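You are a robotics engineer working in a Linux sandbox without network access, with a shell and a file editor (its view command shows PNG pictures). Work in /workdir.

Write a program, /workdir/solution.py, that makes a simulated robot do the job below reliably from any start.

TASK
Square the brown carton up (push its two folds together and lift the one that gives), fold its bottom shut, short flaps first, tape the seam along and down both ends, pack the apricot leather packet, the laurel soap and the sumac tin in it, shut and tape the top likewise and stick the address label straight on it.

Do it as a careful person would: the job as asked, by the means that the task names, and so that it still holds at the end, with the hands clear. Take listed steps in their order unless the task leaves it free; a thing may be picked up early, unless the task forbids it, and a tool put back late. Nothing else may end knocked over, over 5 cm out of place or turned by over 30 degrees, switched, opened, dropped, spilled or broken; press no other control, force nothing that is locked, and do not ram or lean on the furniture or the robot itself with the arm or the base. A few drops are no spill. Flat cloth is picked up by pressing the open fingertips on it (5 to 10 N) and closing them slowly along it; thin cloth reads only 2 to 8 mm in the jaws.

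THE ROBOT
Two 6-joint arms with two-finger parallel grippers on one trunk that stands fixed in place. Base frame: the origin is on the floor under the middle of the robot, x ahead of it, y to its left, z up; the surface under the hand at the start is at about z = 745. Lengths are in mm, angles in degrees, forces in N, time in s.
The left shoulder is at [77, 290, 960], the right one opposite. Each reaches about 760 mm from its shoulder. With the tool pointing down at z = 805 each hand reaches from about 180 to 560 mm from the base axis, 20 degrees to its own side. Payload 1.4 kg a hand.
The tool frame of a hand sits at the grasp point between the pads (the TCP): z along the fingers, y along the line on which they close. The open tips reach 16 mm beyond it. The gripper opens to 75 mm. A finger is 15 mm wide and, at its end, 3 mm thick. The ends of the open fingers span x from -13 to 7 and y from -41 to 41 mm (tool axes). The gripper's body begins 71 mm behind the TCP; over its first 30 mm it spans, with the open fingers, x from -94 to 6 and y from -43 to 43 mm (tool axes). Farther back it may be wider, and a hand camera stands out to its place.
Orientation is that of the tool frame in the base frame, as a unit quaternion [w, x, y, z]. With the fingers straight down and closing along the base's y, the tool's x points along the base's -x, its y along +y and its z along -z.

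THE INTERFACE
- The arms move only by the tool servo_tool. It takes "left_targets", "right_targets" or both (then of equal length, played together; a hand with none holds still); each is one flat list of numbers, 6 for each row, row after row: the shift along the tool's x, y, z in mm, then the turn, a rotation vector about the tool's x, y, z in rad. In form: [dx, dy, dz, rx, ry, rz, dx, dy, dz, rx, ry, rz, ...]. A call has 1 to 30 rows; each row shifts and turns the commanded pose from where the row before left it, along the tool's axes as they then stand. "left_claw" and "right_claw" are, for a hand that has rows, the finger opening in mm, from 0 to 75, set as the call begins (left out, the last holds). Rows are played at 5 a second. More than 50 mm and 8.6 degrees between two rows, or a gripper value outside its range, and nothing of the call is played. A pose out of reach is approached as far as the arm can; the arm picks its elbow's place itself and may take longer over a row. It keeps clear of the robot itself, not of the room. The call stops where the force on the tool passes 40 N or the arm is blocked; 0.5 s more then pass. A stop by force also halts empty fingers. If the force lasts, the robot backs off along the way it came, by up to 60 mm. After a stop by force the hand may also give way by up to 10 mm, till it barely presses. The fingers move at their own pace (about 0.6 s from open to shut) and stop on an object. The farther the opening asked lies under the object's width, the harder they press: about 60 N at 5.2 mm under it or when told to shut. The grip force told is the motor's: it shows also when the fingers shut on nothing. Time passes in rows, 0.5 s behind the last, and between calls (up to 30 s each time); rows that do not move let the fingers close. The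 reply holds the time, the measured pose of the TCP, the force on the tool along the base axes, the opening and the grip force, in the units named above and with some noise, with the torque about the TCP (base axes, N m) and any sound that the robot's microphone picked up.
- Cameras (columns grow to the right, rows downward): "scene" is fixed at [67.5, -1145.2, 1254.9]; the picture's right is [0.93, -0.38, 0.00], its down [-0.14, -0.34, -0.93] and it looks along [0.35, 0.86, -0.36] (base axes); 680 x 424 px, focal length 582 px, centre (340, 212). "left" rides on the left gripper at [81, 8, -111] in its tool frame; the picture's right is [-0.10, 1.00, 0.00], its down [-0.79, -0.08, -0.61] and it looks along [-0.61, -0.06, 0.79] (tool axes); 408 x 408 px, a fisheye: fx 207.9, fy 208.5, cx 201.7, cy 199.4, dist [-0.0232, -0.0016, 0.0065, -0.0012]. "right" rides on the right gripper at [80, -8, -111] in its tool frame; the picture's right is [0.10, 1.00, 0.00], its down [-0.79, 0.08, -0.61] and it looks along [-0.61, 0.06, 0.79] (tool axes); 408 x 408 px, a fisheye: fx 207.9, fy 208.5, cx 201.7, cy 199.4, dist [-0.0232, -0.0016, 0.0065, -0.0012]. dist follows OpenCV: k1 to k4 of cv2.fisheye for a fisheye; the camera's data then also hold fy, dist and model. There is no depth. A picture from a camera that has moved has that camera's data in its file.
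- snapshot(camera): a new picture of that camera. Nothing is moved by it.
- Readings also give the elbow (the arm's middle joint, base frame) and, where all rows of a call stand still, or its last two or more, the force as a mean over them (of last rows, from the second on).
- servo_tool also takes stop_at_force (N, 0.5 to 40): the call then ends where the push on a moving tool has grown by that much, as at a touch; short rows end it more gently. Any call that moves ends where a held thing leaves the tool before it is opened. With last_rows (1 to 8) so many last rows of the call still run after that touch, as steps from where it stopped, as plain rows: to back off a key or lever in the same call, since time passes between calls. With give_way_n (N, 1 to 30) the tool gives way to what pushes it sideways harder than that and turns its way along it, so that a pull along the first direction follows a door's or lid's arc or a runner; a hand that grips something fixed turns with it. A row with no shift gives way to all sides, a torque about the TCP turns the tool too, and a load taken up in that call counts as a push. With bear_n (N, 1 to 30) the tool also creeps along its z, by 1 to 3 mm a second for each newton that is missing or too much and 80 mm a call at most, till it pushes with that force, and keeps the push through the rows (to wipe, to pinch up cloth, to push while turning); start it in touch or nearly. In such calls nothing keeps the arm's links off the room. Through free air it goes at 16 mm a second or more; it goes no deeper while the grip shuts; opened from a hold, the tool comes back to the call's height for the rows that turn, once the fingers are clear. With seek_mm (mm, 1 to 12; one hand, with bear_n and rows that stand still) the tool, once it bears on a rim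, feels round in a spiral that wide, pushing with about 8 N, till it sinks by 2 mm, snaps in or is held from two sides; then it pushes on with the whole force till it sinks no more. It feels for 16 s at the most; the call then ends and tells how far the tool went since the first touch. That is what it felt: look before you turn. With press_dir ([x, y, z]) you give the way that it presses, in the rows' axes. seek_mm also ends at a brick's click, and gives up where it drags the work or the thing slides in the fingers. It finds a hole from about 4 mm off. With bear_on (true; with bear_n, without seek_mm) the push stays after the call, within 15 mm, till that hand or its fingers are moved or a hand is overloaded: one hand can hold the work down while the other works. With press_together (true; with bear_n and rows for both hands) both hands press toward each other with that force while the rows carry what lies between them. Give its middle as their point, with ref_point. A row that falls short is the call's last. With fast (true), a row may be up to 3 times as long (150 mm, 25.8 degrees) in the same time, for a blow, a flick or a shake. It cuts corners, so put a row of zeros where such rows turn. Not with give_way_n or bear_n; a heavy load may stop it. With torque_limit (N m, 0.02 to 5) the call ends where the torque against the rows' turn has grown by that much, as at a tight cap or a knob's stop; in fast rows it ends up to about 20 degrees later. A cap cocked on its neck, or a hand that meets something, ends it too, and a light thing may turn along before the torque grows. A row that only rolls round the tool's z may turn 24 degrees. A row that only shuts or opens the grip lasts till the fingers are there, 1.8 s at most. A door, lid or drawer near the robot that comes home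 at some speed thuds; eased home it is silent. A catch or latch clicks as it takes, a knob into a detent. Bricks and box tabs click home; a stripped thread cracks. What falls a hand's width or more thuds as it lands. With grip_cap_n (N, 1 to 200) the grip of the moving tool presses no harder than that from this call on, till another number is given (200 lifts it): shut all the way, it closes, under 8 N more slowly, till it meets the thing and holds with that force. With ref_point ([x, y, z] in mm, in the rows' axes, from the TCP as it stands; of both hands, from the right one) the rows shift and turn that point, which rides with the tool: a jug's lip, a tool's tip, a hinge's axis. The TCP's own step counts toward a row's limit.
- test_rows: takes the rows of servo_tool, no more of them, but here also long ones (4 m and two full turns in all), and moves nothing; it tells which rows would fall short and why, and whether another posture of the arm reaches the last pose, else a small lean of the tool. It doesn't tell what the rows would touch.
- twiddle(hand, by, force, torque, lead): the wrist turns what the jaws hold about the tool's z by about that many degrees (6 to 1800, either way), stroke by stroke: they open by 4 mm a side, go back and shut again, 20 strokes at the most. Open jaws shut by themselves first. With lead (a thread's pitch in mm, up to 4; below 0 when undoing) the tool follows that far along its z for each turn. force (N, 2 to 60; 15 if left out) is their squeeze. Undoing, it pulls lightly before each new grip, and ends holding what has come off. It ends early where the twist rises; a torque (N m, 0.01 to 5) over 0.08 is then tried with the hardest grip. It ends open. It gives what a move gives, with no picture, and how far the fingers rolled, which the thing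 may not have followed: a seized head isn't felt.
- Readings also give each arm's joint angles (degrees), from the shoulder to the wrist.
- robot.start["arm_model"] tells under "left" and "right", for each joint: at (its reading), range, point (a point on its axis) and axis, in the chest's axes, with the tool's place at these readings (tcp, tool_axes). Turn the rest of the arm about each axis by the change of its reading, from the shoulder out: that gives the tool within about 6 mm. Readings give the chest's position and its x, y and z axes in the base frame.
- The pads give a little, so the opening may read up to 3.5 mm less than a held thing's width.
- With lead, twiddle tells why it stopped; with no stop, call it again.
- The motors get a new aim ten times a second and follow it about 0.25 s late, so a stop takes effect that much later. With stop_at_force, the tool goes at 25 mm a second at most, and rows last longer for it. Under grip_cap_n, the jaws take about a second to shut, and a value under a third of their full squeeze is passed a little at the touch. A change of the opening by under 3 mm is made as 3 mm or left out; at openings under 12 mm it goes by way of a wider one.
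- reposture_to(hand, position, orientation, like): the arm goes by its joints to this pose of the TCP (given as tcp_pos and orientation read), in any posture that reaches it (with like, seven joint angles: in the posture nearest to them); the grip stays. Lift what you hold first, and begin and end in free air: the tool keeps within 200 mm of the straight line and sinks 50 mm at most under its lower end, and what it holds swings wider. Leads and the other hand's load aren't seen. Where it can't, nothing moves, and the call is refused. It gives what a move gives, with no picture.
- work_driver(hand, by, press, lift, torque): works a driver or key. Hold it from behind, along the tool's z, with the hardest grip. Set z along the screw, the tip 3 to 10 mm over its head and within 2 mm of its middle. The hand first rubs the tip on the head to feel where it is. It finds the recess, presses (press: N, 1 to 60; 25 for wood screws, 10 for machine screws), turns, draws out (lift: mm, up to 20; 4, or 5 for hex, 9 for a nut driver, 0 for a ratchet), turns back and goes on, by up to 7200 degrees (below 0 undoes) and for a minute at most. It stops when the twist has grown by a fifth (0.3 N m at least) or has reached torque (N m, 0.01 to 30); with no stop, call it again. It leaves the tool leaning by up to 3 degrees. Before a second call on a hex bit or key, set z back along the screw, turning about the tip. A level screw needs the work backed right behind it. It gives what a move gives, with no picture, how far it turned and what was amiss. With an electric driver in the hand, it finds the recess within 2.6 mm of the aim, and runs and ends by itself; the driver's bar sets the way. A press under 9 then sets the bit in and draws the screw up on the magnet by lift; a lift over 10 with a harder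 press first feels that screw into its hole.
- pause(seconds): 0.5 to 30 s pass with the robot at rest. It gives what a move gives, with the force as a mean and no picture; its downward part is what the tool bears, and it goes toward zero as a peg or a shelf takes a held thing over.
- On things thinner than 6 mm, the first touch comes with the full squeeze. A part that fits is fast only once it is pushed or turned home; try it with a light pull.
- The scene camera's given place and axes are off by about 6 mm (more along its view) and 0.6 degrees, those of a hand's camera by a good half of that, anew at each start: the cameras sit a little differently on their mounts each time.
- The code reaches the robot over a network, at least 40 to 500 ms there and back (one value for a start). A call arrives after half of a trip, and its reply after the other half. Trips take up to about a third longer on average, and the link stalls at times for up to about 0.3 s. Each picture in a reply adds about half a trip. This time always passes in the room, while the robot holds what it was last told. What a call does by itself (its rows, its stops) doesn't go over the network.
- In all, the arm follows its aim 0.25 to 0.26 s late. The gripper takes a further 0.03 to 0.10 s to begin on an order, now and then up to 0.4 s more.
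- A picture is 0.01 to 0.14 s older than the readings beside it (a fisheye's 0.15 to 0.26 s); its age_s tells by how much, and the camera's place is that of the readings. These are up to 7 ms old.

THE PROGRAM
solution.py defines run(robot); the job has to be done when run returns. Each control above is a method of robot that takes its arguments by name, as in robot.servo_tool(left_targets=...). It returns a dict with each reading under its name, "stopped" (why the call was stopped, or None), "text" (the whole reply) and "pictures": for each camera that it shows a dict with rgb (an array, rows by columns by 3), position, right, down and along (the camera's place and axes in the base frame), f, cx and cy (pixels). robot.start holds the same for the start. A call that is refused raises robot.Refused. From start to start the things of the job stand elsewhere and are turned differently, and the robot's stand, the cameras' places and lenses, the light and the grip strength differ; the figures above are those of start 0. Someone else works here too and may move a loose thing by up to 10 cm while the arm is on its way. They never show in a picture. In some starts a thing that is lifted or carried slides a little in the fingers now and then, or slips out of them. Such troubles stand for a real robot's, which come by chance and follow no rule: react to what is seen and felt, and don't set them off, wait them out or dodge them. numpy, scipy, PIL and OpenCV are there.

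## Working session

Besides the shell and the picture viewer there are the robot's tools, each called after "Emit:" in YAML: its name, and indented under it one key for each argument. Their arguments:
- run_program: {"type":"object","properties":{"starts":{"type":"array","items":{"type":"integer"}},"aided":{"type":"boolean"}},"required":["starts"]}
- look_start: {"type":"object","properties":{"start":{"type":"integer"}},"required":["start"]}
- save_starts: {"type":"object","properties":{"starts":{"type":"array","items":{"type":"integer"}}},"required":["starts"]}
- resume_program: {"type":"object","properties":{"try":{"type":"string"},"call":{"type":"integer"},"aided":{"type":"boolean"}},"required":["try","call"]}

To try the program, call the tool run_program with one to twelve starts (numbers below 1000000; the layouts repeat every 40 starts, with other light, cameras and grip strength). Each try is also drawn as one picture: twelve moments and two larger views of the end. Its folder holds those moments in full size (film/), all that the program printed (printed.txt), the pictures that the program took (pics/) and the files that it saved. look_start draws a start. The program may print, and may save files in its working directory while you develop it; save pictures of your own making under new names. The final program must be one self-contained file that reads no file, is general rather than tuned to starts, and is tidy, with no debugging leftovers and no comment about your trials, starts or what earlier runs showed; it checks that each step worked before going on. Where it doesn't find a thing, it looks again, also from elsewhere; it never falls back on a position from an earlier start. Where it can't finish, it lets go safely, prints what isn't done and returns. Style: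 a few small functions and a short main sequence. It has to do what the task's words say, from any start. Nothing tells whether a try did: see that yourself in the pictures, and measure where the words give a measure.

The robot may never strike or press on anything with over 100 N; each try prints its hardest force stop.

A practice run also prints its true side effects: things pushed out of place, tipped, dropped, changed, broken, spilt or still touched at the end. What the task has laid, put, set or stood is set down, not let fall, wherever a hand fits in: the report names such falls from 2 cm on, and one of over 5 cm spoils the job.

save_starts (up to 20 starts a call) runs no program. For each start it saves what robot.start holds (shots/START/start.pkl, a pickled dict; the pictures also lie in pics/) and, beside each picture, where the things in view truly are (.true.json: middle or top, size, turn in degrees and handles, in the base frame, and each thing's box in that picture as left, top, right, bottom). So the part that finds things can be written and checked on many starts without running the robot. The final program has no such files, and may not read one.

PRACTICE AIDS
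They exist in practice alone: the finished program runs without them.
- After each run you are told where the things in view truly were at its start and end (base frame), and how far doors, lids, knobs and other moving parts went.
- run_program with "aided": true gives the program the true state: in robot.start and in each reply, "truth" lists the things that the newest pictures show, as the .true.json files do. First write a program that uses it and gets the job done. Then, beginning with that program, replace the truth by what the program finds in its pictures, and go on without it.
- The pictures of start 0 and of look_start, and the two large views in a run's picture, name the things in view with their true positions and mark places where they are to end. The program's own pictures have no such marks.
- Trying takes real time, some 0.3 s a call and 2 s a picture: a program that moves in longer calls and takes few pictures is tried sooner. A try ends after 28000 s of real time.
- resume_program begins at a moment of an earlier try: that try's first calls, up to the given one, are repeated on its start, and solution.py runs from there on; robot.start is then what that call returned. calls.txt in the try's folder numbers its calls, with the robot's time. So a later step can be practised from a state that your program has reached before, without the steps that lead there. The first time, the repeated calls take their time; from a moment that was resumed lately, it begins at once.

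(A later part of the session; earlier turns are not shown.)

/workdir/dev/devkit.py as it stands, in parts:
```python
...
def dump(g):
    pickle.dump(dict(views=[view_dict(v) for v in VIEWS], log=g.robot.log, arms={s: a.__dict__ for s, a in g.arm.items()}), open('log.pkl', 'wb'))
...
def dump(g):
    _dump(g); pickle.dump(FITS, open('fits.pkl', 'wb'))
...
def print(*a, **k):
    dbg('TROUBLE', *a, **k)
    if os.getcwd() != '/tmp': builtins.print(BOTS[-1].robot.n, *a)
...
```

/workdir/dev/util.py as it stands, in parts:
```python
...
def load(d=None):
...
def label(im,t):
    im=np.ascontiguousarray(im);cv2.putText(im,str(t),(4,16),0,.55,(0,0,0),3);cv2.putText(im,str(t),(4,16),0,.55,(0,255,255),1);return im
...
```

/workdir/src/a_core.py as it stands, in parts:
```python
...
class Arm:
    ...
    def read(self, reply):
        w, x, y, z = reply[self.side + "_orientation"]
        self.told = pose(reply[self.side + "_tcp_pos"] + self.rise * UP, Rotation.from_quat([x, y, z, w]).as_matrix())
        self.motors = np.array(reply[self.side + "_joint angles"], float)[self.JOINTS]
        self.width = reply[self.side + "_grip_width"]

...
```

View /workdir/v/a.png

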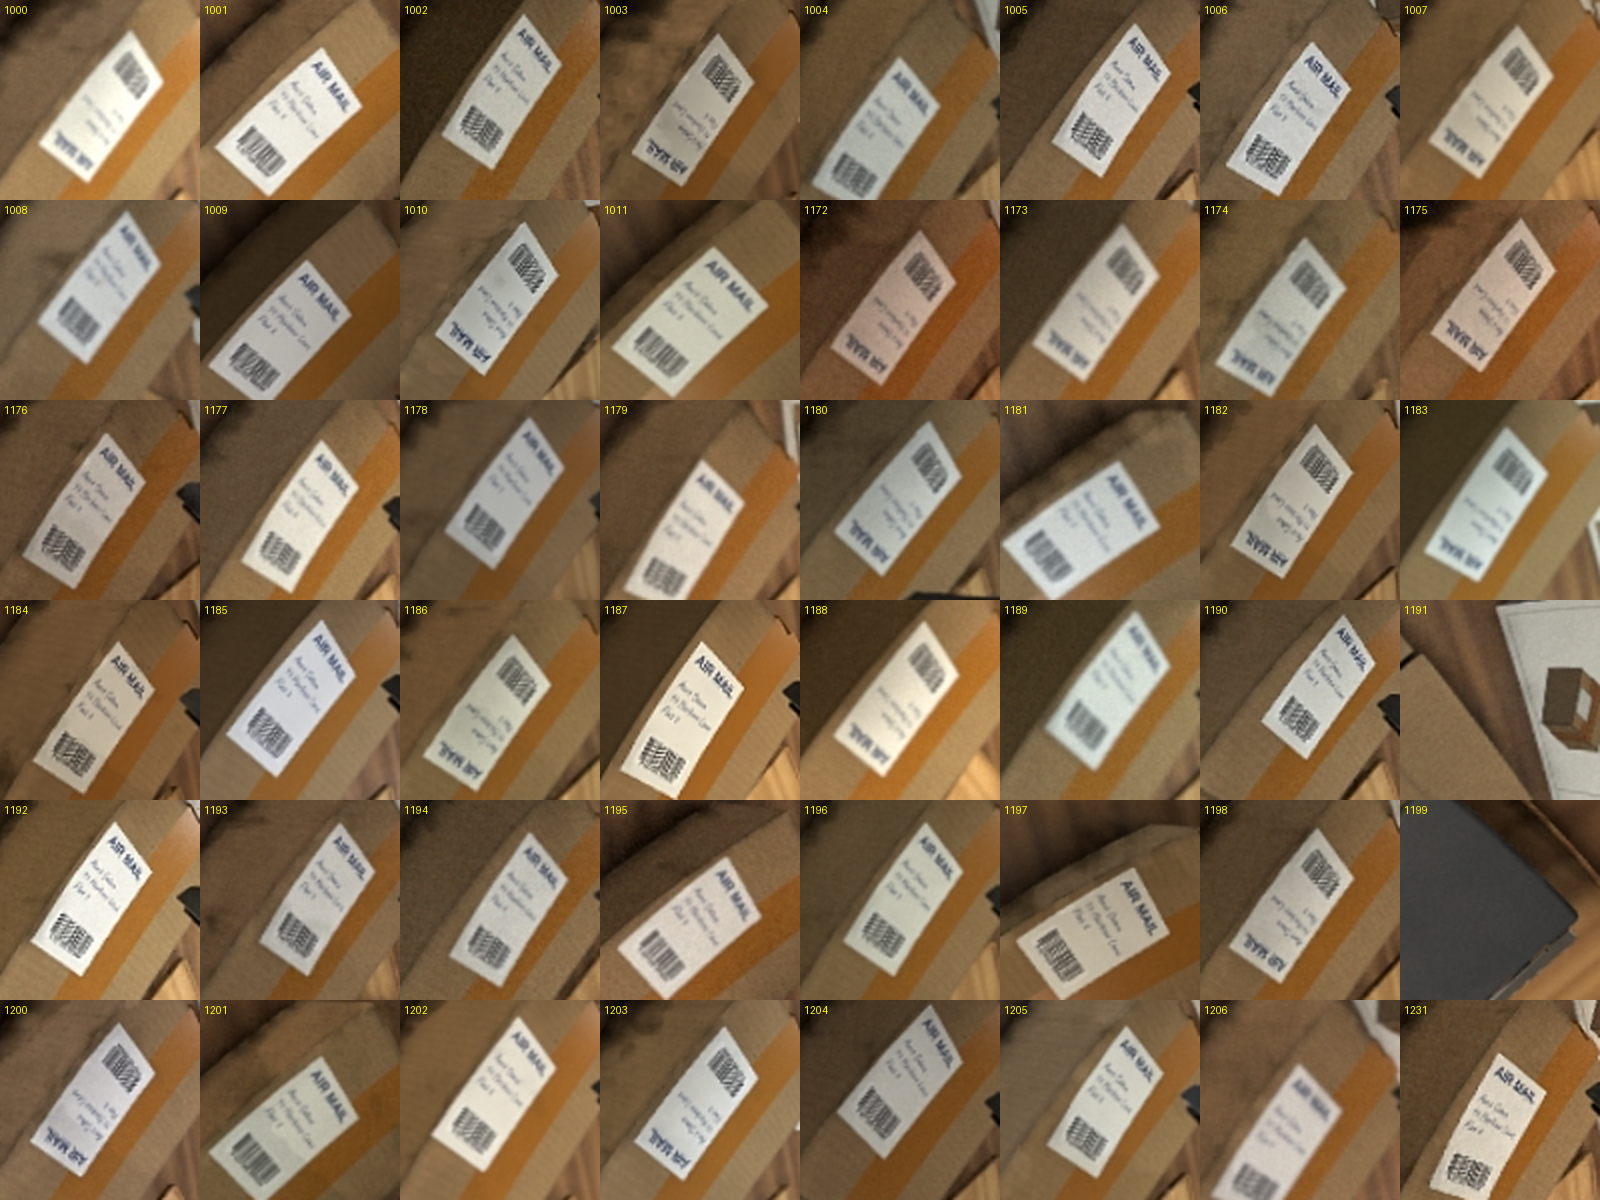

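```bash
cd /workdir/dev && cat > s90.py <<'EOF'
import glob,re,numpy as np
rows=[]
for f in sorted(glob.glob('/workdir/runs/0[89]*/dev.txt')):
    if int(f.split('/')[-2][:3])<85: continue
    g=d=l=y=None
    for line in open(f):
        m=re.match(r'label \[([^\]]*)\] (\S+) (\S+) (\S+)$',line.strip())
        if m: y=float(m[2])
        m=re.match(r'grip \[([^\]]*)\]$',line.strip())
        if m: g=np.array(m[1].split(),float)
        m=re.match(r'dip (\S+) white (\S+)',line)
        if m: d=(float(m[1]),float(m[2]))
        m=re.match(r'label \[([^\]]*)\] (\S+) (\S+)$',line.strip())
        if m and d: l=(np.array(m[1].split(),float),float(m[2]))
    if l is not None and g is not None: rows.append((round(np.degrees(np.arctan2(g[1],g[0]))-90),round(np.degrees(np.arcsin(-g[2]))),round(d[0]),round(d[1],2),*l[0],round(l[1]-90,1),f.split('/')[-2]))
for r in sorted(rows): print(*r)
EOF
python3 s90.py
```

```text
-264 24 16 0.82 -0.7 39.5 58.7 1.7 094_start1023
-264 24 16 0.89 -2.4 42.3 58.3 1.8 093_start1023
-263 37 16 0.85 -4.1 38.6 57.9 2.8 089_start68
-262 44 16 0.77 -2.9 40.8 58.5 1.1 095_start1022
-261 53 16 0.81 -5.4 40.6 58.3 1.4 097_start1159
-261 53 16 0.83 0.1 39.9 59.0 1.3 091_start118
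-261 53 16 0.9 -2.8 39.9 59.0 2.2 093_start1039
-261 53 16 0.91 -5.5 42.5 59.1 3.2 089_start159
-90 17 16 0.74 -9.1 40.6 58.5 -2.2 094_start181
-90 17 16 0.74 -5.2 41.4 58.2 -2.2 091_start261
-90 17 16 0.76 -4.6 41.7 58.0 -1.9 090_start221
-90 17 16 0.78 -12.2 39.1 58.0 -1.8 095_start1101
-90 24 16 0.63 -2.0 37.9 58.6 -0.1 091_start168
-90 24 16 0.73 -2.4 39.0 59.1 -1.8 095_start1088
-90 37 16 0.73 -4.5 37.8 59.6 -2.3 089_start69
-90 44 16 0.76 -5.8 41.4 59.0 -0.3 090_start105
-90 44 16 0.79 -0.4 41.0 59.4 -2.5 094_start65
-90 44 16 0.8 -4.4 39.5 59.0 -1.8 089_start65
-90 44 16 0.82 -4.5 39.5 58.8 -1.0 097_start1145
-77 17 16 0.63 -1.0 40.3 58.8 -0.2 094_start1041
-77 17 16 0.68 -2.9 40.6 58.7 -1.4 090_start121
-66 17 16 0.72 -3.2 39.7 59.2 -1.1 091_start56
-66 17 16 0.81 -3.7 39.6 57.8 -1.2 093_start1016
-66 17 16 0.88 -6.2 39.3 59.7 0.8 089_start72
-45 17 16 0.73 -3.8 40.0 60.5 0.6 095_start1099
-45 17 16 0.84 -3.4 40.4 60.1 3.0 091_start59
-45 17 22 0.58 2.0 37.8 59.0 0.1 094_start1017
-45 17 22 0.72 3.0 37.6 58.7 0.2 090_start86
-45 17 22 0.77 -0.5 38.7 58.9 -1.7 093_start1024
-45 17 22 0.85 -5.1 42.5 58.6 1.9 093_start1035
-45 17 22 0.85 -1.9 42.5 57.9 0.7 089_start235
-41 17 16 0.65 -3.0 40.3 58.9 -0.9 090_start197
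-41 17 16 0.68 -1.6 38.6 59.3 -2.7 091_start58
-41 17 16 0.72 -6.9 39.6 59.5 -2.1 090_start169
-41 17 16 0.72 0.3 39.3 58.5 0.6 091_start67
-41 17 16 0.76 -4.3 40.7 59.0 -2.5 097_start1077
-41 17 16 0.78 -2.5 39.3 58.2 2.3 089_start76
-41 17 16 0.79 -2.0 39.6 59.1 -1.0 094_start1049
-41 17 16 0.84 -4.7 36.7 59.1 -0.4 097_start1129
-41 24 16 0.66 -2.2 39.2 58.6 -0.6 095_start1082
-41 24 16 0.67 -4.1 42.1 59.3 -0.0 091_start42
-41 24 16 0.72 -1.7 38.3 58.1 2.0 091_start44
-41 24 16 0.73 0.4 39.1 58.7 -3.0 097_start1124
-18 17 22 0.6 2.4 38.0 59.6 1.7 097_start1150
-18 17 22 0.61 4.4 33.6 59.2 6.1 095_start1085
-18 17 22 0.66 -2.0 38.9 58.2 4.3 095_start1051
-18 17 22 0.66 1.8 36.8 59.1 1.6 090_start113
-18 17 22 0.67 0.3 38.0 59.6 4.2 094_start1073
-18 17 22 0.7 -1.5 43.4 58.9 2.8 090_start171
-18 17 22 0.74 0.1 35.9 58.8 1.0 091_start45
-18 17 22 0.74 0.1 40.0 59.7 3.5 097_start1113
-18 17 22 0.75 -2.7 41.3 59.1 2.5 095_start1091
-18 17 30 0.66 -1.4 23.5 59.8 -2.4 089_start70
0 17 22 0.65 0.5 28.6 58.2 0.1 089_start74
63 24 16 0.85 -5.4 39.4 58.2 0.0 093_start1014
63 24 16 0.85 -1.3 42.7 60.4 -0.0 093_start1012
63 24 16 0.88 -5.7 41.4 60.3 -0.1 090_start132
63 24 16 0.9 -4.2 43.5 59.7 -0.1 097_start1132
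63 44 16 0.85 4.4 36.9 58.6 1.4 093_start1020
66 17 16 0.89 -4.5 37.4 58.7 0.1 093_start1015
68 53 16 0.83 -2.1 38.4 59.7 0.8 091_start130
77 24 16 0.82 -5.7 40.4 59.4 -0.7 097_start1120
77 24 16 0.83 -4.2 37.9 58.6 0.8 090_start186
77 24 16 0.84 -4.1 37.9 58.4 0.9 095_start1106
77 24 16 0.84 -2.7 38.2 59.3 0.7 090_start120
77 24 16 0.85 -5.0 39.4 59.0 1.2 094_start1066
77 24 16 0.88 -5.7 39.6 58.4 0.4 095_start43
81 53 16 0.86 -2.1 42.7 58.5 1.2 091_start93
81 53 16 0.89 -2.4 38.1 58.4 2.1 093_start1013
82 44 16 0.83 -3.0 40.1 57.6 1.1 089_start87
82 44 16 0.88 -5.3 39.9 58.7 2.1 097_start1127
```

```bash
cd /workdir && grep -n "^def \|^class \|    def " src/a_core.py src/c_vision.py | cut -c1-150; sed -n '/^def fit/,/^def search/p' src/c_vision.py | head -120
```

```text
src/a_core.py:19:class Trouble(Exception):
src/a_core.py:23:class Dropped(Trouble):
src/a_core.py:29:def unit(v):
src/a_core.py:34:def turn(axis, degrees):
src/a_core.py:38:def rx(degrees):
src/a_core.py:42:def ry(degrees):
src/a_core.py:46:def rz(degrees):
src/a_core.py:50:def pose(p=(0, 0, 0), R=np.eye(3)):
src/a_core.py:56:def inv(T):
src/a_core.py:60:def at(T, points):
src/a_core.py:64:def shifted(T, by):
src/a_core.py:68:def rotvec(R):
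src/a_core.py:72:def nudged(T, x):
src/a_core.py:77:def blend(A, B, s):
src/a_core.py:82:def gap(A, B):
src/a_core.py:87:def axes(z, x):
src/a_core.py:94:def heading(v):
src/a_core.py:98:def wrap(degrees, period=360):
src/a_core.py:102:def block(T, *size):
src/a_core.py:107:def hand(bearing, tilt, roll=0):
src/a_core.py:112:def tilt_for(side, p):
src/a_core.py:117:def tip(p, R, x=-1.0, y=0.0):
src/a_core.py:122:def back(T, distance):
src/a_core.py:126:def other(side):
src/a_core.py:132:class Arm:
src/a_core.py:144:    def __init__(self, start, side):
src/a_core.py:162:    def carry(self, thing=None, weight=0.0, centre=(0, 0, 0), contact=(0, 0, 0), load=()):
src/a_core.py:166:    def chain(self, q):
src/a_core.py:177:    def balls(self, q):
src/a_core.py:189:    def hull(self, q):
src/a_core.py:199:    def fk(self, q):
src/a_core.py:202:    def limits(self):
src/a_core.py:205:    def ik(self, T, q):
src/a_core.py:220:    def reach(self, T):
src/a_core.py:228:    def sag(self, q):
src/a_core.py:237:    def read(self, reply):
src/a_core.py:243:    def reread(self, reply):
src/a_core.py:250:    def lift(self, by):
src/a_core.py:256:    def rebase(self):
src/a_core.py:260:    def strain(self):
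src/a_core.py:264:    def links(self):
src/a_core.py:267:    def true(self):
src/a_core.py:271:    def bearing(self, p):
src/a_core.py:275:    def aim_for(self, row):
src/a_core.py:283:    def order(self, row):
src/a_core.py:286:    def row(self):
src/a_core.py:290:class Robot:
src/a_core.py:293:    def __init__(self, robot):
src/a_core.py:300:    def spaces(self, points, without=()):
src/a_core.py:307:    def apart(self, side, q):
src/a_core.py:313:    def clearance(self, side, q, without=()):
src/a_core.py:319:    def ease(self, side, poses, without=()):
src/a_core.py:331:    def choose(self, side, ways, without=(), enough=20, least=0):
src/a_core.py:342:    def route(self, side, end, margin):
src/a_core.py:366:    def go(self, side, to, claw=None, hold=0):
src/a_core.py:376:    def resync(self, side):
src/a_core.py:386:    def meet(self, left, right, claws=(None, None)):
src/a_core.py:393:    def move(self, left=None, right=None, speed=150, spin=38, hold=0, **options):
src/a_core.py:407:    def solve(self, side, poses, slack):
src/a_core.py:417:    def swing(self, left=None, right=None, hold=0, **options):
src/a_core.py:424:    def posture(self, side, T):
src/a_core.py:430:    def play(self, rows, options):
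src/a_core.py:451:    def send(self, steps, options):
src/a_core.py:479:    def grip(self, side, width, rows=4, **options):
src/a_core.py:483:    def settle(self, side, T, within=1.5):
src/a_core.py:492:    def look(self, name):
src/a_core.py:499:class View:
src/a_core.py:502:    def __init__(self, picture, arm, arms):
src/a_core.py:515:    def place(self):
src/a_core.py:519:    def pixels(self, points):
src/a_core.py:527:    def bearings(self, uv):
src/a_core.py:536:    def clear(self):
src/a_core.py:559:def matched_rays(views):
src/a_core.py:579:def calibrate(arms, views):
src/a_core.py:584:    def misfit(x):
src/c_vision.py:5:def shades(view):
src/c_vision.py:11:def plan_view(views, T, xs, ys):
src/c_vision.py:25:def colours(plan):
src/c_vision.py:29:    def every(*excess):
src/c_vision.py:39:def spot(views, z, patches, yaws, near=(480, 0), reach=(330, 680)):
src/c_vision.py:58:def outline(parts):
src/c_vision.py:76:def visible(view, points, parts):
src/c_vision.py:88:def edge_profiles(view, parts, points, ways, spread):
src/c_vision.py:108:def fit(views, model, spread):
src/c_vision.py:133:def moved(T, x):
src/c_vision.py:138:def locate(views, T, parts, spread=(8, 8, 5, 3)):
src/c_vision.py:144:def search(views, T, parts, more=()):
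src/c_vision.py:151:def lying(x, y, top, *size):
src/c_vision.py:180:def find(views, name, **where):
src/c_vision.py:189:def learn_tint(arm, views):
def fit(views, model, spread):
    """The numbers, from zero within about their spread, that lay the model on the pictures' edges, and how well."""
    rng, spread = np.random.default_rng(0), np.array(spread, float)
    x = np.zeros(len(spread))
    for scale in (1, 0.5, 0.22, 0.1, 0.04):
        parts = model(x)
        points = np.array([outline(model(x + d))[0] for d in np.vstack([0 * x, 0.1 * np.eye(len(x))])])
        ways = outline(parts)[1]
        profiles, moves = map(np.vstack, zip(*[edge_profiles(v, parts, points, ways, scale * spread) for v in views]))
        if len(profiles) < 8:
            return x, 0.0
        pick = rng.permutation(len(profiles))[:900]
        profiles, moves, rows = profiles[pick], moves[pick], np.arange(len(pick))
        mean, cover = 0 * x, np.diag((1.3 * scale * spread) ** 2)
        for _ in range(10):
            tries = rng.multivariate_normal(mean, cover, 500)
            where = np.clip(20 + tries @ moves.T, 0, 39.99)
            cell, part = where.astype(int), where % 1
            score = (profiles[rows, cell] * (1 - part) + profiles[rows, cell + 1] * part).mean(1)
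            best = np.argsort(0.004 * (((x + tries) / spread) ** 2).sum(1) - score)[:40]
            mean, cover = tries[best].mean(0), 0.8 * np.cov(tries[best].T) + 0.2 * cover
        x = x + mean
    return x, score[best].mean()


def moved(T, x):
    """T shifted by x[0], x[1] and x[3] along the base's axes and turned by x[2] about the vertical."""
    return pose(T[:3, 3] + [x[0], x[1], x[3]], rz(x[2]) @ T[:3, :3])


def locate(views, T, parts, spread=(8, 8, 5, 3)):
    """Refines the pose of a rigid thing that stands level."""
    x, quality = fit(views, lambda x: [(moved(T, x) @ P, half) for P, half in parts], spread)
    return moved(T, x), quality


def search(views, T, parts, more=()):
```

```bash
cd /workdir && sed -n 237,290p src/a_core.py; sed -n 483,558p src/a_core.py; sed -n 58,107p src/c_vision.py; sed -n '/^def peek/,/^def /p' src/d_survey.py; cat dev/mk.sh; ls runs/095_start1085 | tr '\n' ' '; sed -n '/^class Spy/,/^def tell/p;/^def dump/,/^$/p;/^def checkpoint/,/^$/p;/^def restore/,/^$/p' src/z*.py dev/z*.py dev/dev*.py 2>/dev/null | head -90
```

```text
    def read(self, reply):
        w, x, y, z = reply[self.side + "_orientation"]
        self.told = pose(reply[self.side + "_tcp_pos"] + self.rise * UP, Rotation.from_quat([x, y, z, w]).as_matrix())
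        self.motors = np.array(reply[self.side + "_joint angles"], float)[self.JOINTS]
        self.width = reply[self.side + "_grip_width"]

    def reread(self, reply):
        """Takes the measured pose as the commanded one, as the robot does after a stop."""
        self.read(reply)
        self.sent, self.aim, self.push, self.sense = self.told, self.motors, np.zeros(3), np.zeros(6)
        self.unsure = True
        self.rebase()

    def lift(self, by):
        """Raises the frame in which true poses are told."""
        self.rise += by
        self.chest, self.told, self.sent = (shifted(T, by * UP) for T in (self.chest, self.told, self.sent))
        self.rebase()

    def rebase(self):
        self.q = self.links() + self.offset
        self.goal = self.true()

    def strain(self):
        """The torque that each motor gives beyond the arm's own weight and friction."""
        return (self.aim - self.motors - self.sense * self.DRAG) / self.GIVE

    def links(self):
        return self.motors + self.sag(self.motors) - self.FLEX * self.strain() - self.LAG * self.sense

    def true(self):
        """Where the tool really is."""
        return self.fk(self.links() + self.offset) @ inv(self.fk(self.motors)) @ self.told

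    def bearing(self, p):
        """The direction in which a place lies from this arm's shoulder."""
        return heading(np.asarray(p)[:2] - self.point[0, :2])

    def aim_for(self, row):
        """The motors' aim for a row: the links' angles, the tool's push and the way each joint is turning."""
        q, push, sense = np.split(row, [6, 9])
        F, points, dirs = self.chain(q)
        torque = sum(np.cross(dirs, at(F, point) - points) @ force / 1000
                     for point, force in ((self.contact, push), (self.centre, self.weight * UP)))
        return q - self.offset - self.sag(q) + torque * (self.GIVE + self.FLEX) + sense * (self.DRAG + self.LAG)

    def order(self, row):
        return self.fk(self.aim_for(row))

    def row(self):
        return np.r_[self.q, self.push, self.sense]


class Robot:
    def settle(self, side, T, within=1.5):
        """Moves to the pose in free air and makes up for the joints' friction."""
        arm = self.arm[side]
        self.move(**{side: T})
        for _ in range(2):
            off, tilt = gap(arm.true(), T)
            if off > within or tilt > 1:
                self.move(**{side: arm.goal @ inv(arm.true()) @ T})

    def look(self, name):
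        picture = self.robot.snapshot(camera=name)["pictures"][name]
        return View(picture, self.arm.get(name), self.arm.values())


# ---------------------------------------------------------------- cameras

class View:
    """A picture with its camera; a hand's camera follows the arm's calibration."""

    def __init__(self, picture, arm, arms):
        self.rgb = np.ascontiguousarray(picture["rgb"])
        self.f = np.array([picture["f"], picture.get("fy", picture["f"])])
        self.c = np.array([picture["cx"], picture["cy"]])
        self.k = np.r_[picture["dist"][::-1], 1] if picture.get("model") == "fisheye" else None
        self.T = pose(picture["position"], axes(picture["along"], picture["right"]))
        self.arm, self.balls = arm, [a.balls(a.links() + a.offset) for a in arms if a is not arm]
        self.covered = []
        if arm:
            self.q, self.opening = arm.links(), arm.width
            self.on_tool = inv(arm.fk(arm.motors)) @ shifted(self.T, arm.rise * UP)
            self.place()

    def place(self):
        self.hand = self.arm.fk(self.q + self.arm.offset)
        self.T = nudged(self.hand @ self.on_tool, self.arm.mount)

    def pixels(self, points):
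        X = (np.asarray(points, float) - self.T[:3, 3]) @ self.T[:3, :3]
        if self.k is None:
            return X[..., :2] / np.maximum(X[..., 2:], 1e-3) * self.f + self.c
        r = np.linalg.norm(X[..., :2], axis=-1, keepdims=True) + 1e-9
        angle = np.minimum(np.arctan2(r, X[..., 2:]), 1.5)
        return X[..., :2] / r * angle * np.polyval(self.k, angle ** 2) * self.f + self.c

    def bearings(self, uv):
        """Unit rays in the camera's own axes."""
        m = (np.asarray(uv, float) - self.c) / self.f
        r = np.linalg.norm(m, axis=-1, keepdims=True) + 1e-9
        angle = np.arctan(r) if self.k is None else r
        for _ in range(0 if self.k is None else 5):
            angle = r / np.polyval(self.k, angle ** 2)
        return np.concatenate([m / r * np.sin(angle), np.cos(angle)], -1)

    def clear(self):
        """1 where the picture shows the room rather than the hand or the lens's rim."""
        mask = cv2.fillPoly(np.ones(self.rgb.shape[:2], np.uint8), self.covered, 0)
        for centres, radii in self.balls:
            far = np.linalg.norm(centres[0] - self.T[:3, 3], axis=1)
            for uv, r in zip(self.pixels(centres[0]), 1.1 * self.f[0] * radii / far):
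                cv2.circle(mask, np.clip(uv, -999, 1999).astype(int).tolist(), int(r) + 1, 0, -1)
        if self.arm:
            rows, cols = np.indices(mask.shape)
            mask[np.hypot(cols - self.c[0], rows - self.c[1]) > 212] = 0
            y = self.opening / 2
            parts = [[(x, s * w, z) for x, z, thick in ((9, 18, 6), (-15, 18, 6), (10, -66, 34), (-96, -66, 30))
                      for w in (y - 3, y + thick)] for s in (-1, 1)]
            parts.append([(x, w, z) for x in (12, -96) for w in (-48, 48) for z in (-60, -100)])
            parts.append([(x, w, z) for x in (-6, -80) for w in (-34, 34) for z in (-90, -200)])
            for corners in map(np.array, parts):
                cloud = np.linspace(corners[:, None], corners[None], 5).reshape(-1, 3)
                cv2.fillConvexPoly(mask, cv2.convexHull(self.pixels(at(self.hand, cloud)).astype(np.int32)), 0)
        return mask


# ---------------------------------------------------------------- calibration

def outline(parts):
    """Points along the edges of blocks and of discs (which have two sizes only), and the edges' directions."""
    points, ways = [], []
    for T, half in parts:
        if len(half) == 2:
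            turns = np.linspace(0, 2 * np.pi, int(half[0] * 0.6) + 8, endpoint=False)
            way = np.column_stack([-np.sin(turns), np.cos(turns), 0 * turns])
            local = np.column_stack([half[0] * np.cos(turns), half[0] * np.sin(turns), half[1] + 0 * turns])
        else:
            rows = [(np.roll([s, b, c], k) * half, np.eye(3)[k]) for k in range(3)
                    for s in np.linspace(-1, 1, int(half[k] / 7) + 2)[1:-1]
                    for b in ((-1, 1) if half[k - 2] > 2 else (1,)) for c in ((-1, 1) if half[k - 1] > 2 else (1,))]
            local, way = map(np.array, zip(*rows))
        points.append(at(T, local))
        ways.append(way @ T[:3, :3].T)
    return np.vstack(points), np.vstack(ways)


def visible(view, points, parts):
    """Which points the view shows, with the parts in the way."""
    uv = np.clip(view.pixels(points).round().astype(int), 0, np.array(view.rgb.shape[1::-1]) - 1)
    seen = cv2.erode(view.clear(), np.ones((7, 7), np.uint8), borderValue=0)[uv[:, 1], uv[:, 0]] > 0
    for T, half in parts:
        half = np.maximum(np.r_[[0.75 * half[0]] * 2, half[1]] if len(half) == 2 else half - 0.7, 0.01)
        eye, ends = at(inv(T), view.T[:3, 3]), at(inv(T), points)
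        hits = np.sort((np.array([-half, half])[:, None] - eye) / (ends - eye + 1e-9), axis=0)
        seen &= ~((hits[0].max(1) < hits[1].min(1)) & (hits[0].max(1) < 0.995))
    return seen


def edge_profiles(view, parts, points, ways, spread):
    """For each seen point: the edge strength across its edge, and how the model's numbers move it along that."""
    seen = visible(view, points[0], parts)
    uv = view.pixels(points[:, seen])
    along = view.pixels(points[0, seen] + ways[seen]) - uv[0]
    along /= np.linalg.norm(along, axis=1, keepdims=True) + 1e-9
    across = along[:, ::-1] * [1, -1]
    moves = ((uv[1:] - uv[0]) * across).sum(-1).T * 10
    step = np.maximum(np.linalg.norm(moves * spread, axis=1) / 7, 0.4)[:, None]
    if not seen.any():
        return np.zeros((0, 41)), moves
    line = uv[0, :, None] + (step * np.arange(-21, 22))[..., None] * across[:, None]
    logs = np.log(view.rgb.astype(np.float32) + 25)
    cut = sum(cv2.remap(logs, (line + k * along[:, None]).astype(np.float32), None, cv2.INTER_LINEAR)
              for k in (-2, -1, 0, 1, 2)) / 5
    change = cut[:, 2:] - cut[:, :-2]
    strength = np.linalg.norm(change - 0.5 * change.mean(-1, keepdims=True), axis=-1)
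    return strength / (strength.max(1, keepdims=True) + 0.025), moves / step


def peek(bot, side, target, distance=270, rolls=(0, 40, -40, 80, -80)):
    """Takes a picture of a place from as steeply above as the hand can get."""
    def ways():
        inward = (0, -45, 45) if side == "left" else (0, 45, -45)
        for aside, far, tilt, roll in itertools.product(inward, (1, 1.25, 1.5), (0, 15, 30, 45), rolls):
            R = hand(bot.arm[side].bearing(target) + aside, tilt, roll)
            yield [pose(target - R @ (far * distance * unit([-0.26, 0, 0.96]) + [81, 0, -111]), R)]

    bot.go(side, bot.choose(side, ways(), enough=30, least=15)[0], hold=2)
    return bot.look(side)


def look_round(bot, target):
#!/bin/bash
# mk.sh exp.py : solution.py = src + devkit + experiment
cd /workdir; cat src/[a-y]_*.py dev/devkit.py dev/all.py "$@" > solution.py
calls.txt ck_0_survey.pkl ck_10_lay_on_end.pkl ck_11_set_upright.pkl ck_12_pack.pkl ck_13_fold_short.pkl ck_14_fold_long.pkl ck_15_tape.pkl ck_16_stick_label.pkl ck_17_put_gun.pkl ck_18_push_carton_aside.pkl ck_19_return_gun.pkl ck_1_make_room.pkl ck_20_return_trays.pkl ck_2_rack_gun.pkl ck_3_hook_flap.pkl ck_4_lift_wall.pkl ck_5_push_folds.pkl ck_6_stand_up.pkl ck_7_fold_short.pkl ck_8_fold_long.pkl ck_9_tape.pkl dev.txt film film.png fits.pkl log.pkl pics printed.txt solution.py class Spy:
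    """counts calls, logs replies"""
    def __init__(s, robot): s.r = robot; s.start = robot.start; s.n = 0; s.log = []; s.last = {}; s.Refused = getattr(robot, 'Refused', Exception)
    def __getattr__(s, name):
        def call(**a):
            r = getattr(s.r, name)(**a); s.n += 1; s.last = r
            s.log.append((s.n, name, {k: v for k, v in r.items() if k != 'pictures'}))
            if r.get('stopped') or 'out of reach' in r['text']: dbg('  call', s.n, 'STOP', r['stopped'] or [l for l in r['text'].split('\n') if 'reach' in l])
            for l in r['text'].split('\n'):
                if 'sound' in l or 'heard' in l or 'microphone' in l: dbg('  call', s.n, l)
            return r
        return call
VIEWS = []
_look = Robot.look
def _spy_look(self, name):
    v = _look(self, name); v.n = self.robot.n; v.name = name; v.truth = self.robot.last.get('truth'); v.hands = {s: a.true() for s, a in self.arm.items()}
    if v.arm: v.motors, v.sense, v.aim = v.arm.motors, v.arm.sense, v.arm.aim
    VIEWS.append(v); return v
Robot.look = _spy_look
_send = Robot.send
def _spy_send(self, steps, options):
    ok = _send(self, steps, options); self.robot.log[-1][2]['sent'] = {s: a.sent for s, a in self.arm.items()}
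    return ok
Robot.send = _spy_send
def view_dict(v):
    d = dict(v.__dict__); d['arm'] = v.arm.side if v.arm else None; return d
def dump(g):
def dump(g):
    pickle.dump(dict(views=[view_dict(v) for v in VIEWS], log=g.robot.log, arms={s: a.__dict__ for s, a in g.arm.items()}), open('log.pkl', 'wb'))
    pickle.dump(dict(views=[view_dict(v) for v in VIEWS], log=g.robot.log, arms={s: a.__dict__ for s, a in g.arm.items()}), open('log.pkl', 'wb'))
def checkpoint(g, name, **state):
def checkpoint(g, name, **state):
def checkpoint(g, name, **state):
    pickle.dump(dict(n=g.robot.n, arms={s: dict(a.__dict__) for s, a in g.arm.items()}, state=state, room=g.room, known=g.known), open(f'ck_{name}.pkl', 'wb'))
    pickle.dump(dict(n=g.robot.n, arms={s: dict(a.__dict__) for s, a in g.arm.items()}, state=state, room=g.room, known=g.known), open(f'ck_{name}.pkl', 'wb'))
    pickle.dump(dict(n=g.robot.n, arms={s: dict(a.__dict__) for s, a in g.arm.items()}, state=state, room=g.room, known=g.known), open(f'ck_{name}.pkl', 'wb'))
    dbg('checkpoint', name, 'at call', g.robot.n)
    dbg('checkpoint', name, 'at call', g.robot.n)
    dbg('checkpoint', name, 'at call', g.robot.n)
def fix_arm(a):
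def fix_arm(a):
def fix_arm(a):
    a.twist = np.zeros((6, 4, 4)); a.twist[:, :3, :3] = np.cross(np.eye(3), a.axis[:, None]); a.twist[:, :3, 3] = np.cross(a.point, a.axis)
    a.twist = np.zeros((6, 4, 4)); a.twist[:, :3, :3] = np.cross(np.eye(3), a.axis[:, None]); a.twist[:, :3, 3] = np.cross(a.point, a.axis)
    a.twist = np.zeros((6, 4, 4)); a.twist[:, :3, :3] = np.cross(np.eye(3), a.axis[:, None]); a.twist[:, :3, 3] = np.cross(a.point, a.axis)
    a.unsure = getattr(a, 'unsure', False); a.thing = getattr(a, 'thing', None); a.load = getattr(a, 'load', []); a.rise = getattr(a, 'rise', 0.); a.tint = getattr(a, 'tint', np.array([.24, .36, 4.58]))
    a.unsure = getattr(a, 'unsure', False); a.thing = getattr(a, 'thing', None); a.load = getattr(a, 'load', []); a.rise = getattr(a, 'rise', 0.); a.tint = getattr(a, 'tint', np.array([.24, .36, 4.58]))
    a.unsure = getattr(a, 'unsure', False); a.thing = getattr(a, 'thing', None); a.load = getattr(a, 'load', []); a.rise = getattr(a, 'rise', 0.); a.tint = getattr(a, 'tint', np.array([.24, .36, 4.58]))
def restore(robot, path):
def restore(robot, path):
def restore(robot, path):
def restore(robot, path):
    d = pickle.load(open(path, 'rb')); g = Robot.__new__(Robot); g.robot = Spy(robot); g.robot.n = d['n']; g.reply = robot.start; g.arm = {}; g.heard = ''; g.tries = 0
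    d = pickle.load(open(path, 'rb')); g = Robot.__new__(Robot); g.robot = Spy(robot); g.robot.n = d['n']; g.reply = robot.start; g.arm = {}; g.heard = ''; g.tries = 0
    d = pickle.load(open(path, 'rb')); g = Robot.__new__(Robot); g.robot = Spy(robot); g.robot.n = d['n']; g.reply = robot.start; g.arm = {}; g.heard = ''; g.tries = 0
    d = pickle.load(open(path, 'rb')); g = Robot.__new__(Robot); g.robot = Spy(robot); g.robot.n = d['n']; g.reply = robot.start; g.arm = {}; g.heard = ''; g.tries = 0
    g.room = Robot(robot).room if 'arm_model' in robot.start else Robot(type('S', (), dict(start=pickle.load(open('/workdir/shots/0/start.pkl', 'rb'))))).room
    g.room = Robot(robot).room if 'arm_model' in robot.start else Robot(type('S', (), dict(start=pickle.load(open('/workdir/shots/0/start.pkl', 'rb'))))).room
    g.room = Robot(robot).room if 'arm_model' in robot.start else Robot(type('S', (), dict(start=pickle.load(open('/workdir/shots/0/start.pkl', 'rb'))))).room
    g.room = Robot(robot).room if 'arm_model' in robot.start else Robot(type('S', (), dict(start=pickle.load(open('/workdir/shots/0/start.pkl', 'rb'))))).room
    g.room.update(d.get('room', {})); g.known = d.get('known', {})
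    g.room.update(d.get('room', {})); g.known = d.get('known', {})
    g.room.update(d.get('room', {})); g.known = d.get('known', {})
    g.room.update(d.get('room', {})); g.known = d.get('known', {})
    for s in SIDES:
    for s in SIDES:
    for s in SIDES:
    for s in SIDES:
        g.arm[s] = Arm.__new__(Arm); g.arm[s].push = np.zeros(3); g.arm[s].sense = np.zeros(6); g.arm[s].carry(); g.arm[s].__dict__.update(d['arms'][s])
        g.arm[s] = Arm.__new__(Arm); g.arm[s].push = np.zeros(3); g.arm[s].sense = np.zeros(6); g.arm[s].carry(); g.arm[s].__dict__.update(d['arms'][s])
        g.arm[s] = Arm.__new__(Arm); g.arm[s].push = np.zeros(3); g.arm[s].sense = np.zeros(6); g.arm[s].carry(); g.arm[s].__dict__.update(d['arms'][s])
        g.arm[s] = Arm.__new__(Arm); g.arm[s].push = np.zeros(3); g.arm[s].sense = np.zeros(6); g.arm[s].carry(); g.arm[s].__dict__.update(d['arms'][s])
        fix_arm(g.arm[s])
        fix_arm(g.arm[s])
        fix_arm(g.arm[s])
        fix_arm(g.arm[s])
        if 'aim' not in d['arms'][s]: g.arm[s].aim = g.arm[s].aim_for(g.arm[s].row())
        if 'aim' not in d['arms'][s]: g.arm[s].aim = g.arm[s].aim_for(g.arm[s].row())
        if 'aim' not in d['arms'][s]: g.arm[s].aim = g.arm[s].aim_for(g.arm[s].row())
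        if 'aim' not in d['arms'][s]: g.arm[s].aim = g.arm[s].aim_for(g.arm[s].row())
    return g, d['state']
    return g, d['state']
    return g, d['state']
    return g, d['state']
def tell(g, tag=''):
def tell(g, tag=''):
def tell(g, tag=''):
def tell(g, tag=''):
    out = [tag]
    out = [tag]
```

```bash
cd /workdir/dev && nproc && cat > s91.py <<'EOF'
"""Collects the label-in-hand views of the dev runs."""
import glob,re,pickle,sys,numpy as np
exec(''.join(open(f).read() for f in sorted(glob.glob('/workdir/src/[a-y]_*.py'))))
out=[]
for f in sorted(glob.glob('/workdir/runs/0[89]*/dev.txt')):
    r=f[:-8]
    if int(r.split('/')[-1][:3])<89: continue
    a=glob.glob(r+'/ck_*_stick_label.pkl')
    if not a: continue
    k=int(a[0].split('ck_')[1].split('_')[0])
    c0=pickle.load(open(glob.glob(r+f'/ck_{k-1}_*.pkl')[0],'rb')); c1=pickle.load(open(a[0],'rb'))
    d=pickle.load(open(r+'/log.pkl','rb'))
    V=[v for v in d['views'] if c0['n']<v['n']<=c1['n']]
    log=[l for l in d['log'] if c0['n']<l[0]<=c1['n']]
    txt=open(f).read()
    dip=float(re.findall(r'dip (\S+) white',txt)[-1])
    out.append(dict(name=r.split('/')[-1],views=V,log=log,held=c1['known']['held'],box=c0['known']['box'],corner=c0['known']['corner'],arms=c1['arms'],dip=dip))
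pickle.dump(out,open('/tmp/label.pkl','wb'))
print(len(out))
o=[o for o in out if o['name']=='095_start1085'][0]
for v in o['views']:
    t=[t for t in (v['truth'] or []) if 'address' in str(t) or t.get('name')=='brown carton']
    print(v['n'],v['name'],str(t)[:420])
EOF
time python3 s91.py
```

```text
2Traceback (most recent call last):
  File "/workdir/dev/s91.py", line 12, in <module>
    d=pickle.load(open(r+'/log.pkl','rb'))
                  ~~~~^^^^^^^^^^^^^^^^^^^
FileNotFoundError: [Errno 2] No such file or directory: '/workdir/runs/089_start159/log.pkl'

real	0m0.851s
user	0m0.805s
sys	0m0.131s
```

```bash
cd /workdir/dev && ls ../runs/*/log.pkl | cut -d/ -f3 | cut -c1-3 | uniq -c | tail -12 | tr '\n' ' '; sed -i "s#    if not a: continue#    if not a or not glob.glob(r+'/log.pkl'): continue#" s91.py && time python3 s91.py
```

```text
     12 078       3 079       5 082       2 085      12 093      12 094      12 095       1 096      12 097       1 098       4 101       5 102 38
704 left [{'name': 'brown carton', 'centre': [447.0, -151.0, 802.0], 'size': [220.0, 111.0, 4.0], 'yaw': -169.0, 'tilt': 90, 'foot_top_z': [747.0, 858.0]}, {'name': 'address label', 'centre': [625.0, 275.0, 825.0], 'size': [62.0, 100.0, 0.0], 'yaw': -98.0, 'tilt': 0, 'foot_top_z': [824.0, 826.0]}]
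707 left [{'name': 'brown carton', 'centre': [447.0, -151.0, 802.0], 'size': [220.0, 111.0, 4.0], 'yaw': -169.0, 'tilt': 90, 'foot_top_z': [747.0, 858.0]}, {'name': 'address label', 'centre': [625.0, 275.0, 825.0], 'size': [62.0, 100.0, 0.0], 'yaw': -98.0, 'tilt': 0, 'foot_top_z': [824.0, 826.0]}]
713 left [{'name': 'brown carton', 'centre': [447.0, -151.0, 802.0], 'size': [220.0, 111.0, 4.0], 'yaw': -169.0, 'tilt': 90, 'foot_top_z': [747.0, 858.0]}, {'name': 'address label', 'centre': [625.0, 275.0, 825.0], 'size': [62.0, 100.0, 0.0], 'yaw': -98.0, 'tilt': 0, 'foot_top_z': [824.0, 826.0]}]
716 left [{'name': 'brown carton', 'centre': [447.0, -151.0, 802.0], 'size': [220.0, 111.0, 4.0], 'yaw': -169.0, 'tilt': 90, 'foot_top_z': [747.0, 858.0]}, {'name': 'address label', 'centre': [596.0, 279.0, 873.0], 'size': [62.0, 100.0, 0.0], 'yaw': -99.0, 'tilt': 25, 'foot_top_z': [852.0, 894.0]}]
724 right [{'name': 'brown carton', 'centre': [447.0, -151.0, 802.0], 'size': [220.0, 111.0, 4.0], 'yaw': -169.0, 'tilt': 90, 'foot_top_z': [747.0, 858.0]}, {'name': 'address label', 'centre': [421.0, -42.0, 907.0], 'size': [62.0, 100.0, 0.0], 'yaw': -81.0, 'tilt': 30, 'foot_top_z': [881.0, 933.0]}]
726 right [{'name': 'brown carton', 'centre': [447.0, -151.0, 802.0], 'size': [220.0, 111.0, 4.0], 'yaw': -169.0, 'tilt': 90, 'foot_top_z': [747.0, 858.0]}, {'name': 'address label', 'centre': [421.0, -42.0, 907.0], 'size': [62.0, 100.0, 0.0], 'yaw': -81.0, 'tilt': 30, 'foot_top_z': [881.0, 933.0]}]
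730 right [{'name': 'brown carton', 'centre': [447.0, -151.0, 802.0], 'size': [220.0, 111.0, 4.0], 'yaw': -168.0, 'tilt': 90, 'foot_top_z': [747.0, 858.0]}, {'name': 'address label', 'centre': [427.0, -42.0, 867.0], 'size': [62.0, 100.0, 0.0], 'yaw': -72.0, 'tilt': 5, 'foot_top_z': [859.0, 875.0]}]
737 scene [{'name': 'brown carton', 'centre': [448.0, -152.0, 802.0], 'size': [220.0, 111.0, 4.0], 'yaw': -168.0, 'tilt': 90, 'foot_top_z': [747.0, 858.0]}, {'name': 'address label', 'centre': [426.0, -44.0, 861.0], 'size': [62.0, 100.0, 0.0], 'yaw': -72.0, 'tilt': 0, 'foot_top_z': [859.0, 863.0]}]
738 right [{'name': 'brown carton', 'centre': [448.0, -152.0, 802.0], 'size': [220.0, 111.0, 4.0], 'yaw': -168.0, 'tilt': 90, 'foot_top_z': [747.0, 858.0]}, {'name': 'address label', 'centre': [426.0, -44.0, 861.0], 'size': [62.0, 100.0, 0.0], 'yaw': -72.0, 'tilt': 0, 'foot_top_z': [859.0, 863.0]}]
754 left [{'name': 'brown carton', 'centre': [436.0, -144.0, 802.0], 'size': [220.0, 111.0, 4.0], 'yaw': -166.0, 'tilt': 90, 'foot_top_z': [747.0, 858.0]}, {'name': 'address label', 'centre': [411.0, -36.0, 861.0], 'size': [62.0, 100.0, 0.0], 'yaw': -71.0, 'tilt': 0, 'foot_top_z': [859.0, 862.0]}]
756 left [{'name': 'brown carton', 'centre': [436.0, -144.0, 802.0], 'size': [220.0, 111.0, 4.0], 'yaw': -166.0, 'tilt': 90, 'foot_top_z': [747.0, 858.0]}, {'name': 'address label', 'centre': [411.0, -36.0, 861.0], 'size': [62.0, 100.0, 0.0], 'yaw': -71.0, 'tilt': 0, 'foot_top_z': [859.0, 862.0]}]
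759 right [{'name': 'brown carton', 'centre': [436.0, -144.0, 802.0], 'size': [220.0, 111.0, 4.0], 'yaw': -166.0, 'tilt': 90, 'foot_top_z': [747.0, 858.0]}, {'name': 'address label', 'centre': [411.0, -36.0, 861.0], 'size': [62.0, 100.0, 0.0], 'yaw': -71.0, 'tilt': 0, 'foot_top_z': [859.0, 862.0]}]
761 right [{'name': 'brown carton', 'centre': [436.0, -144.0, 802.0], 'size': [220.0, 111.0, 4.0], 'yaw': -166.0, 'tilt': 90, 'foot_top_z': [747.0, 858.0]}, {'name': 'address label', 'centre': [411.0, -36.0, 861.0], 'size': [62.0, 100.0, 0.0], 'yaw': -71.0, 'tilt': 0, 'foot_top_z': [859.0, 862.0]}]
real	0m11.375s
user	0m8.020s
sys	0m2.610s
```

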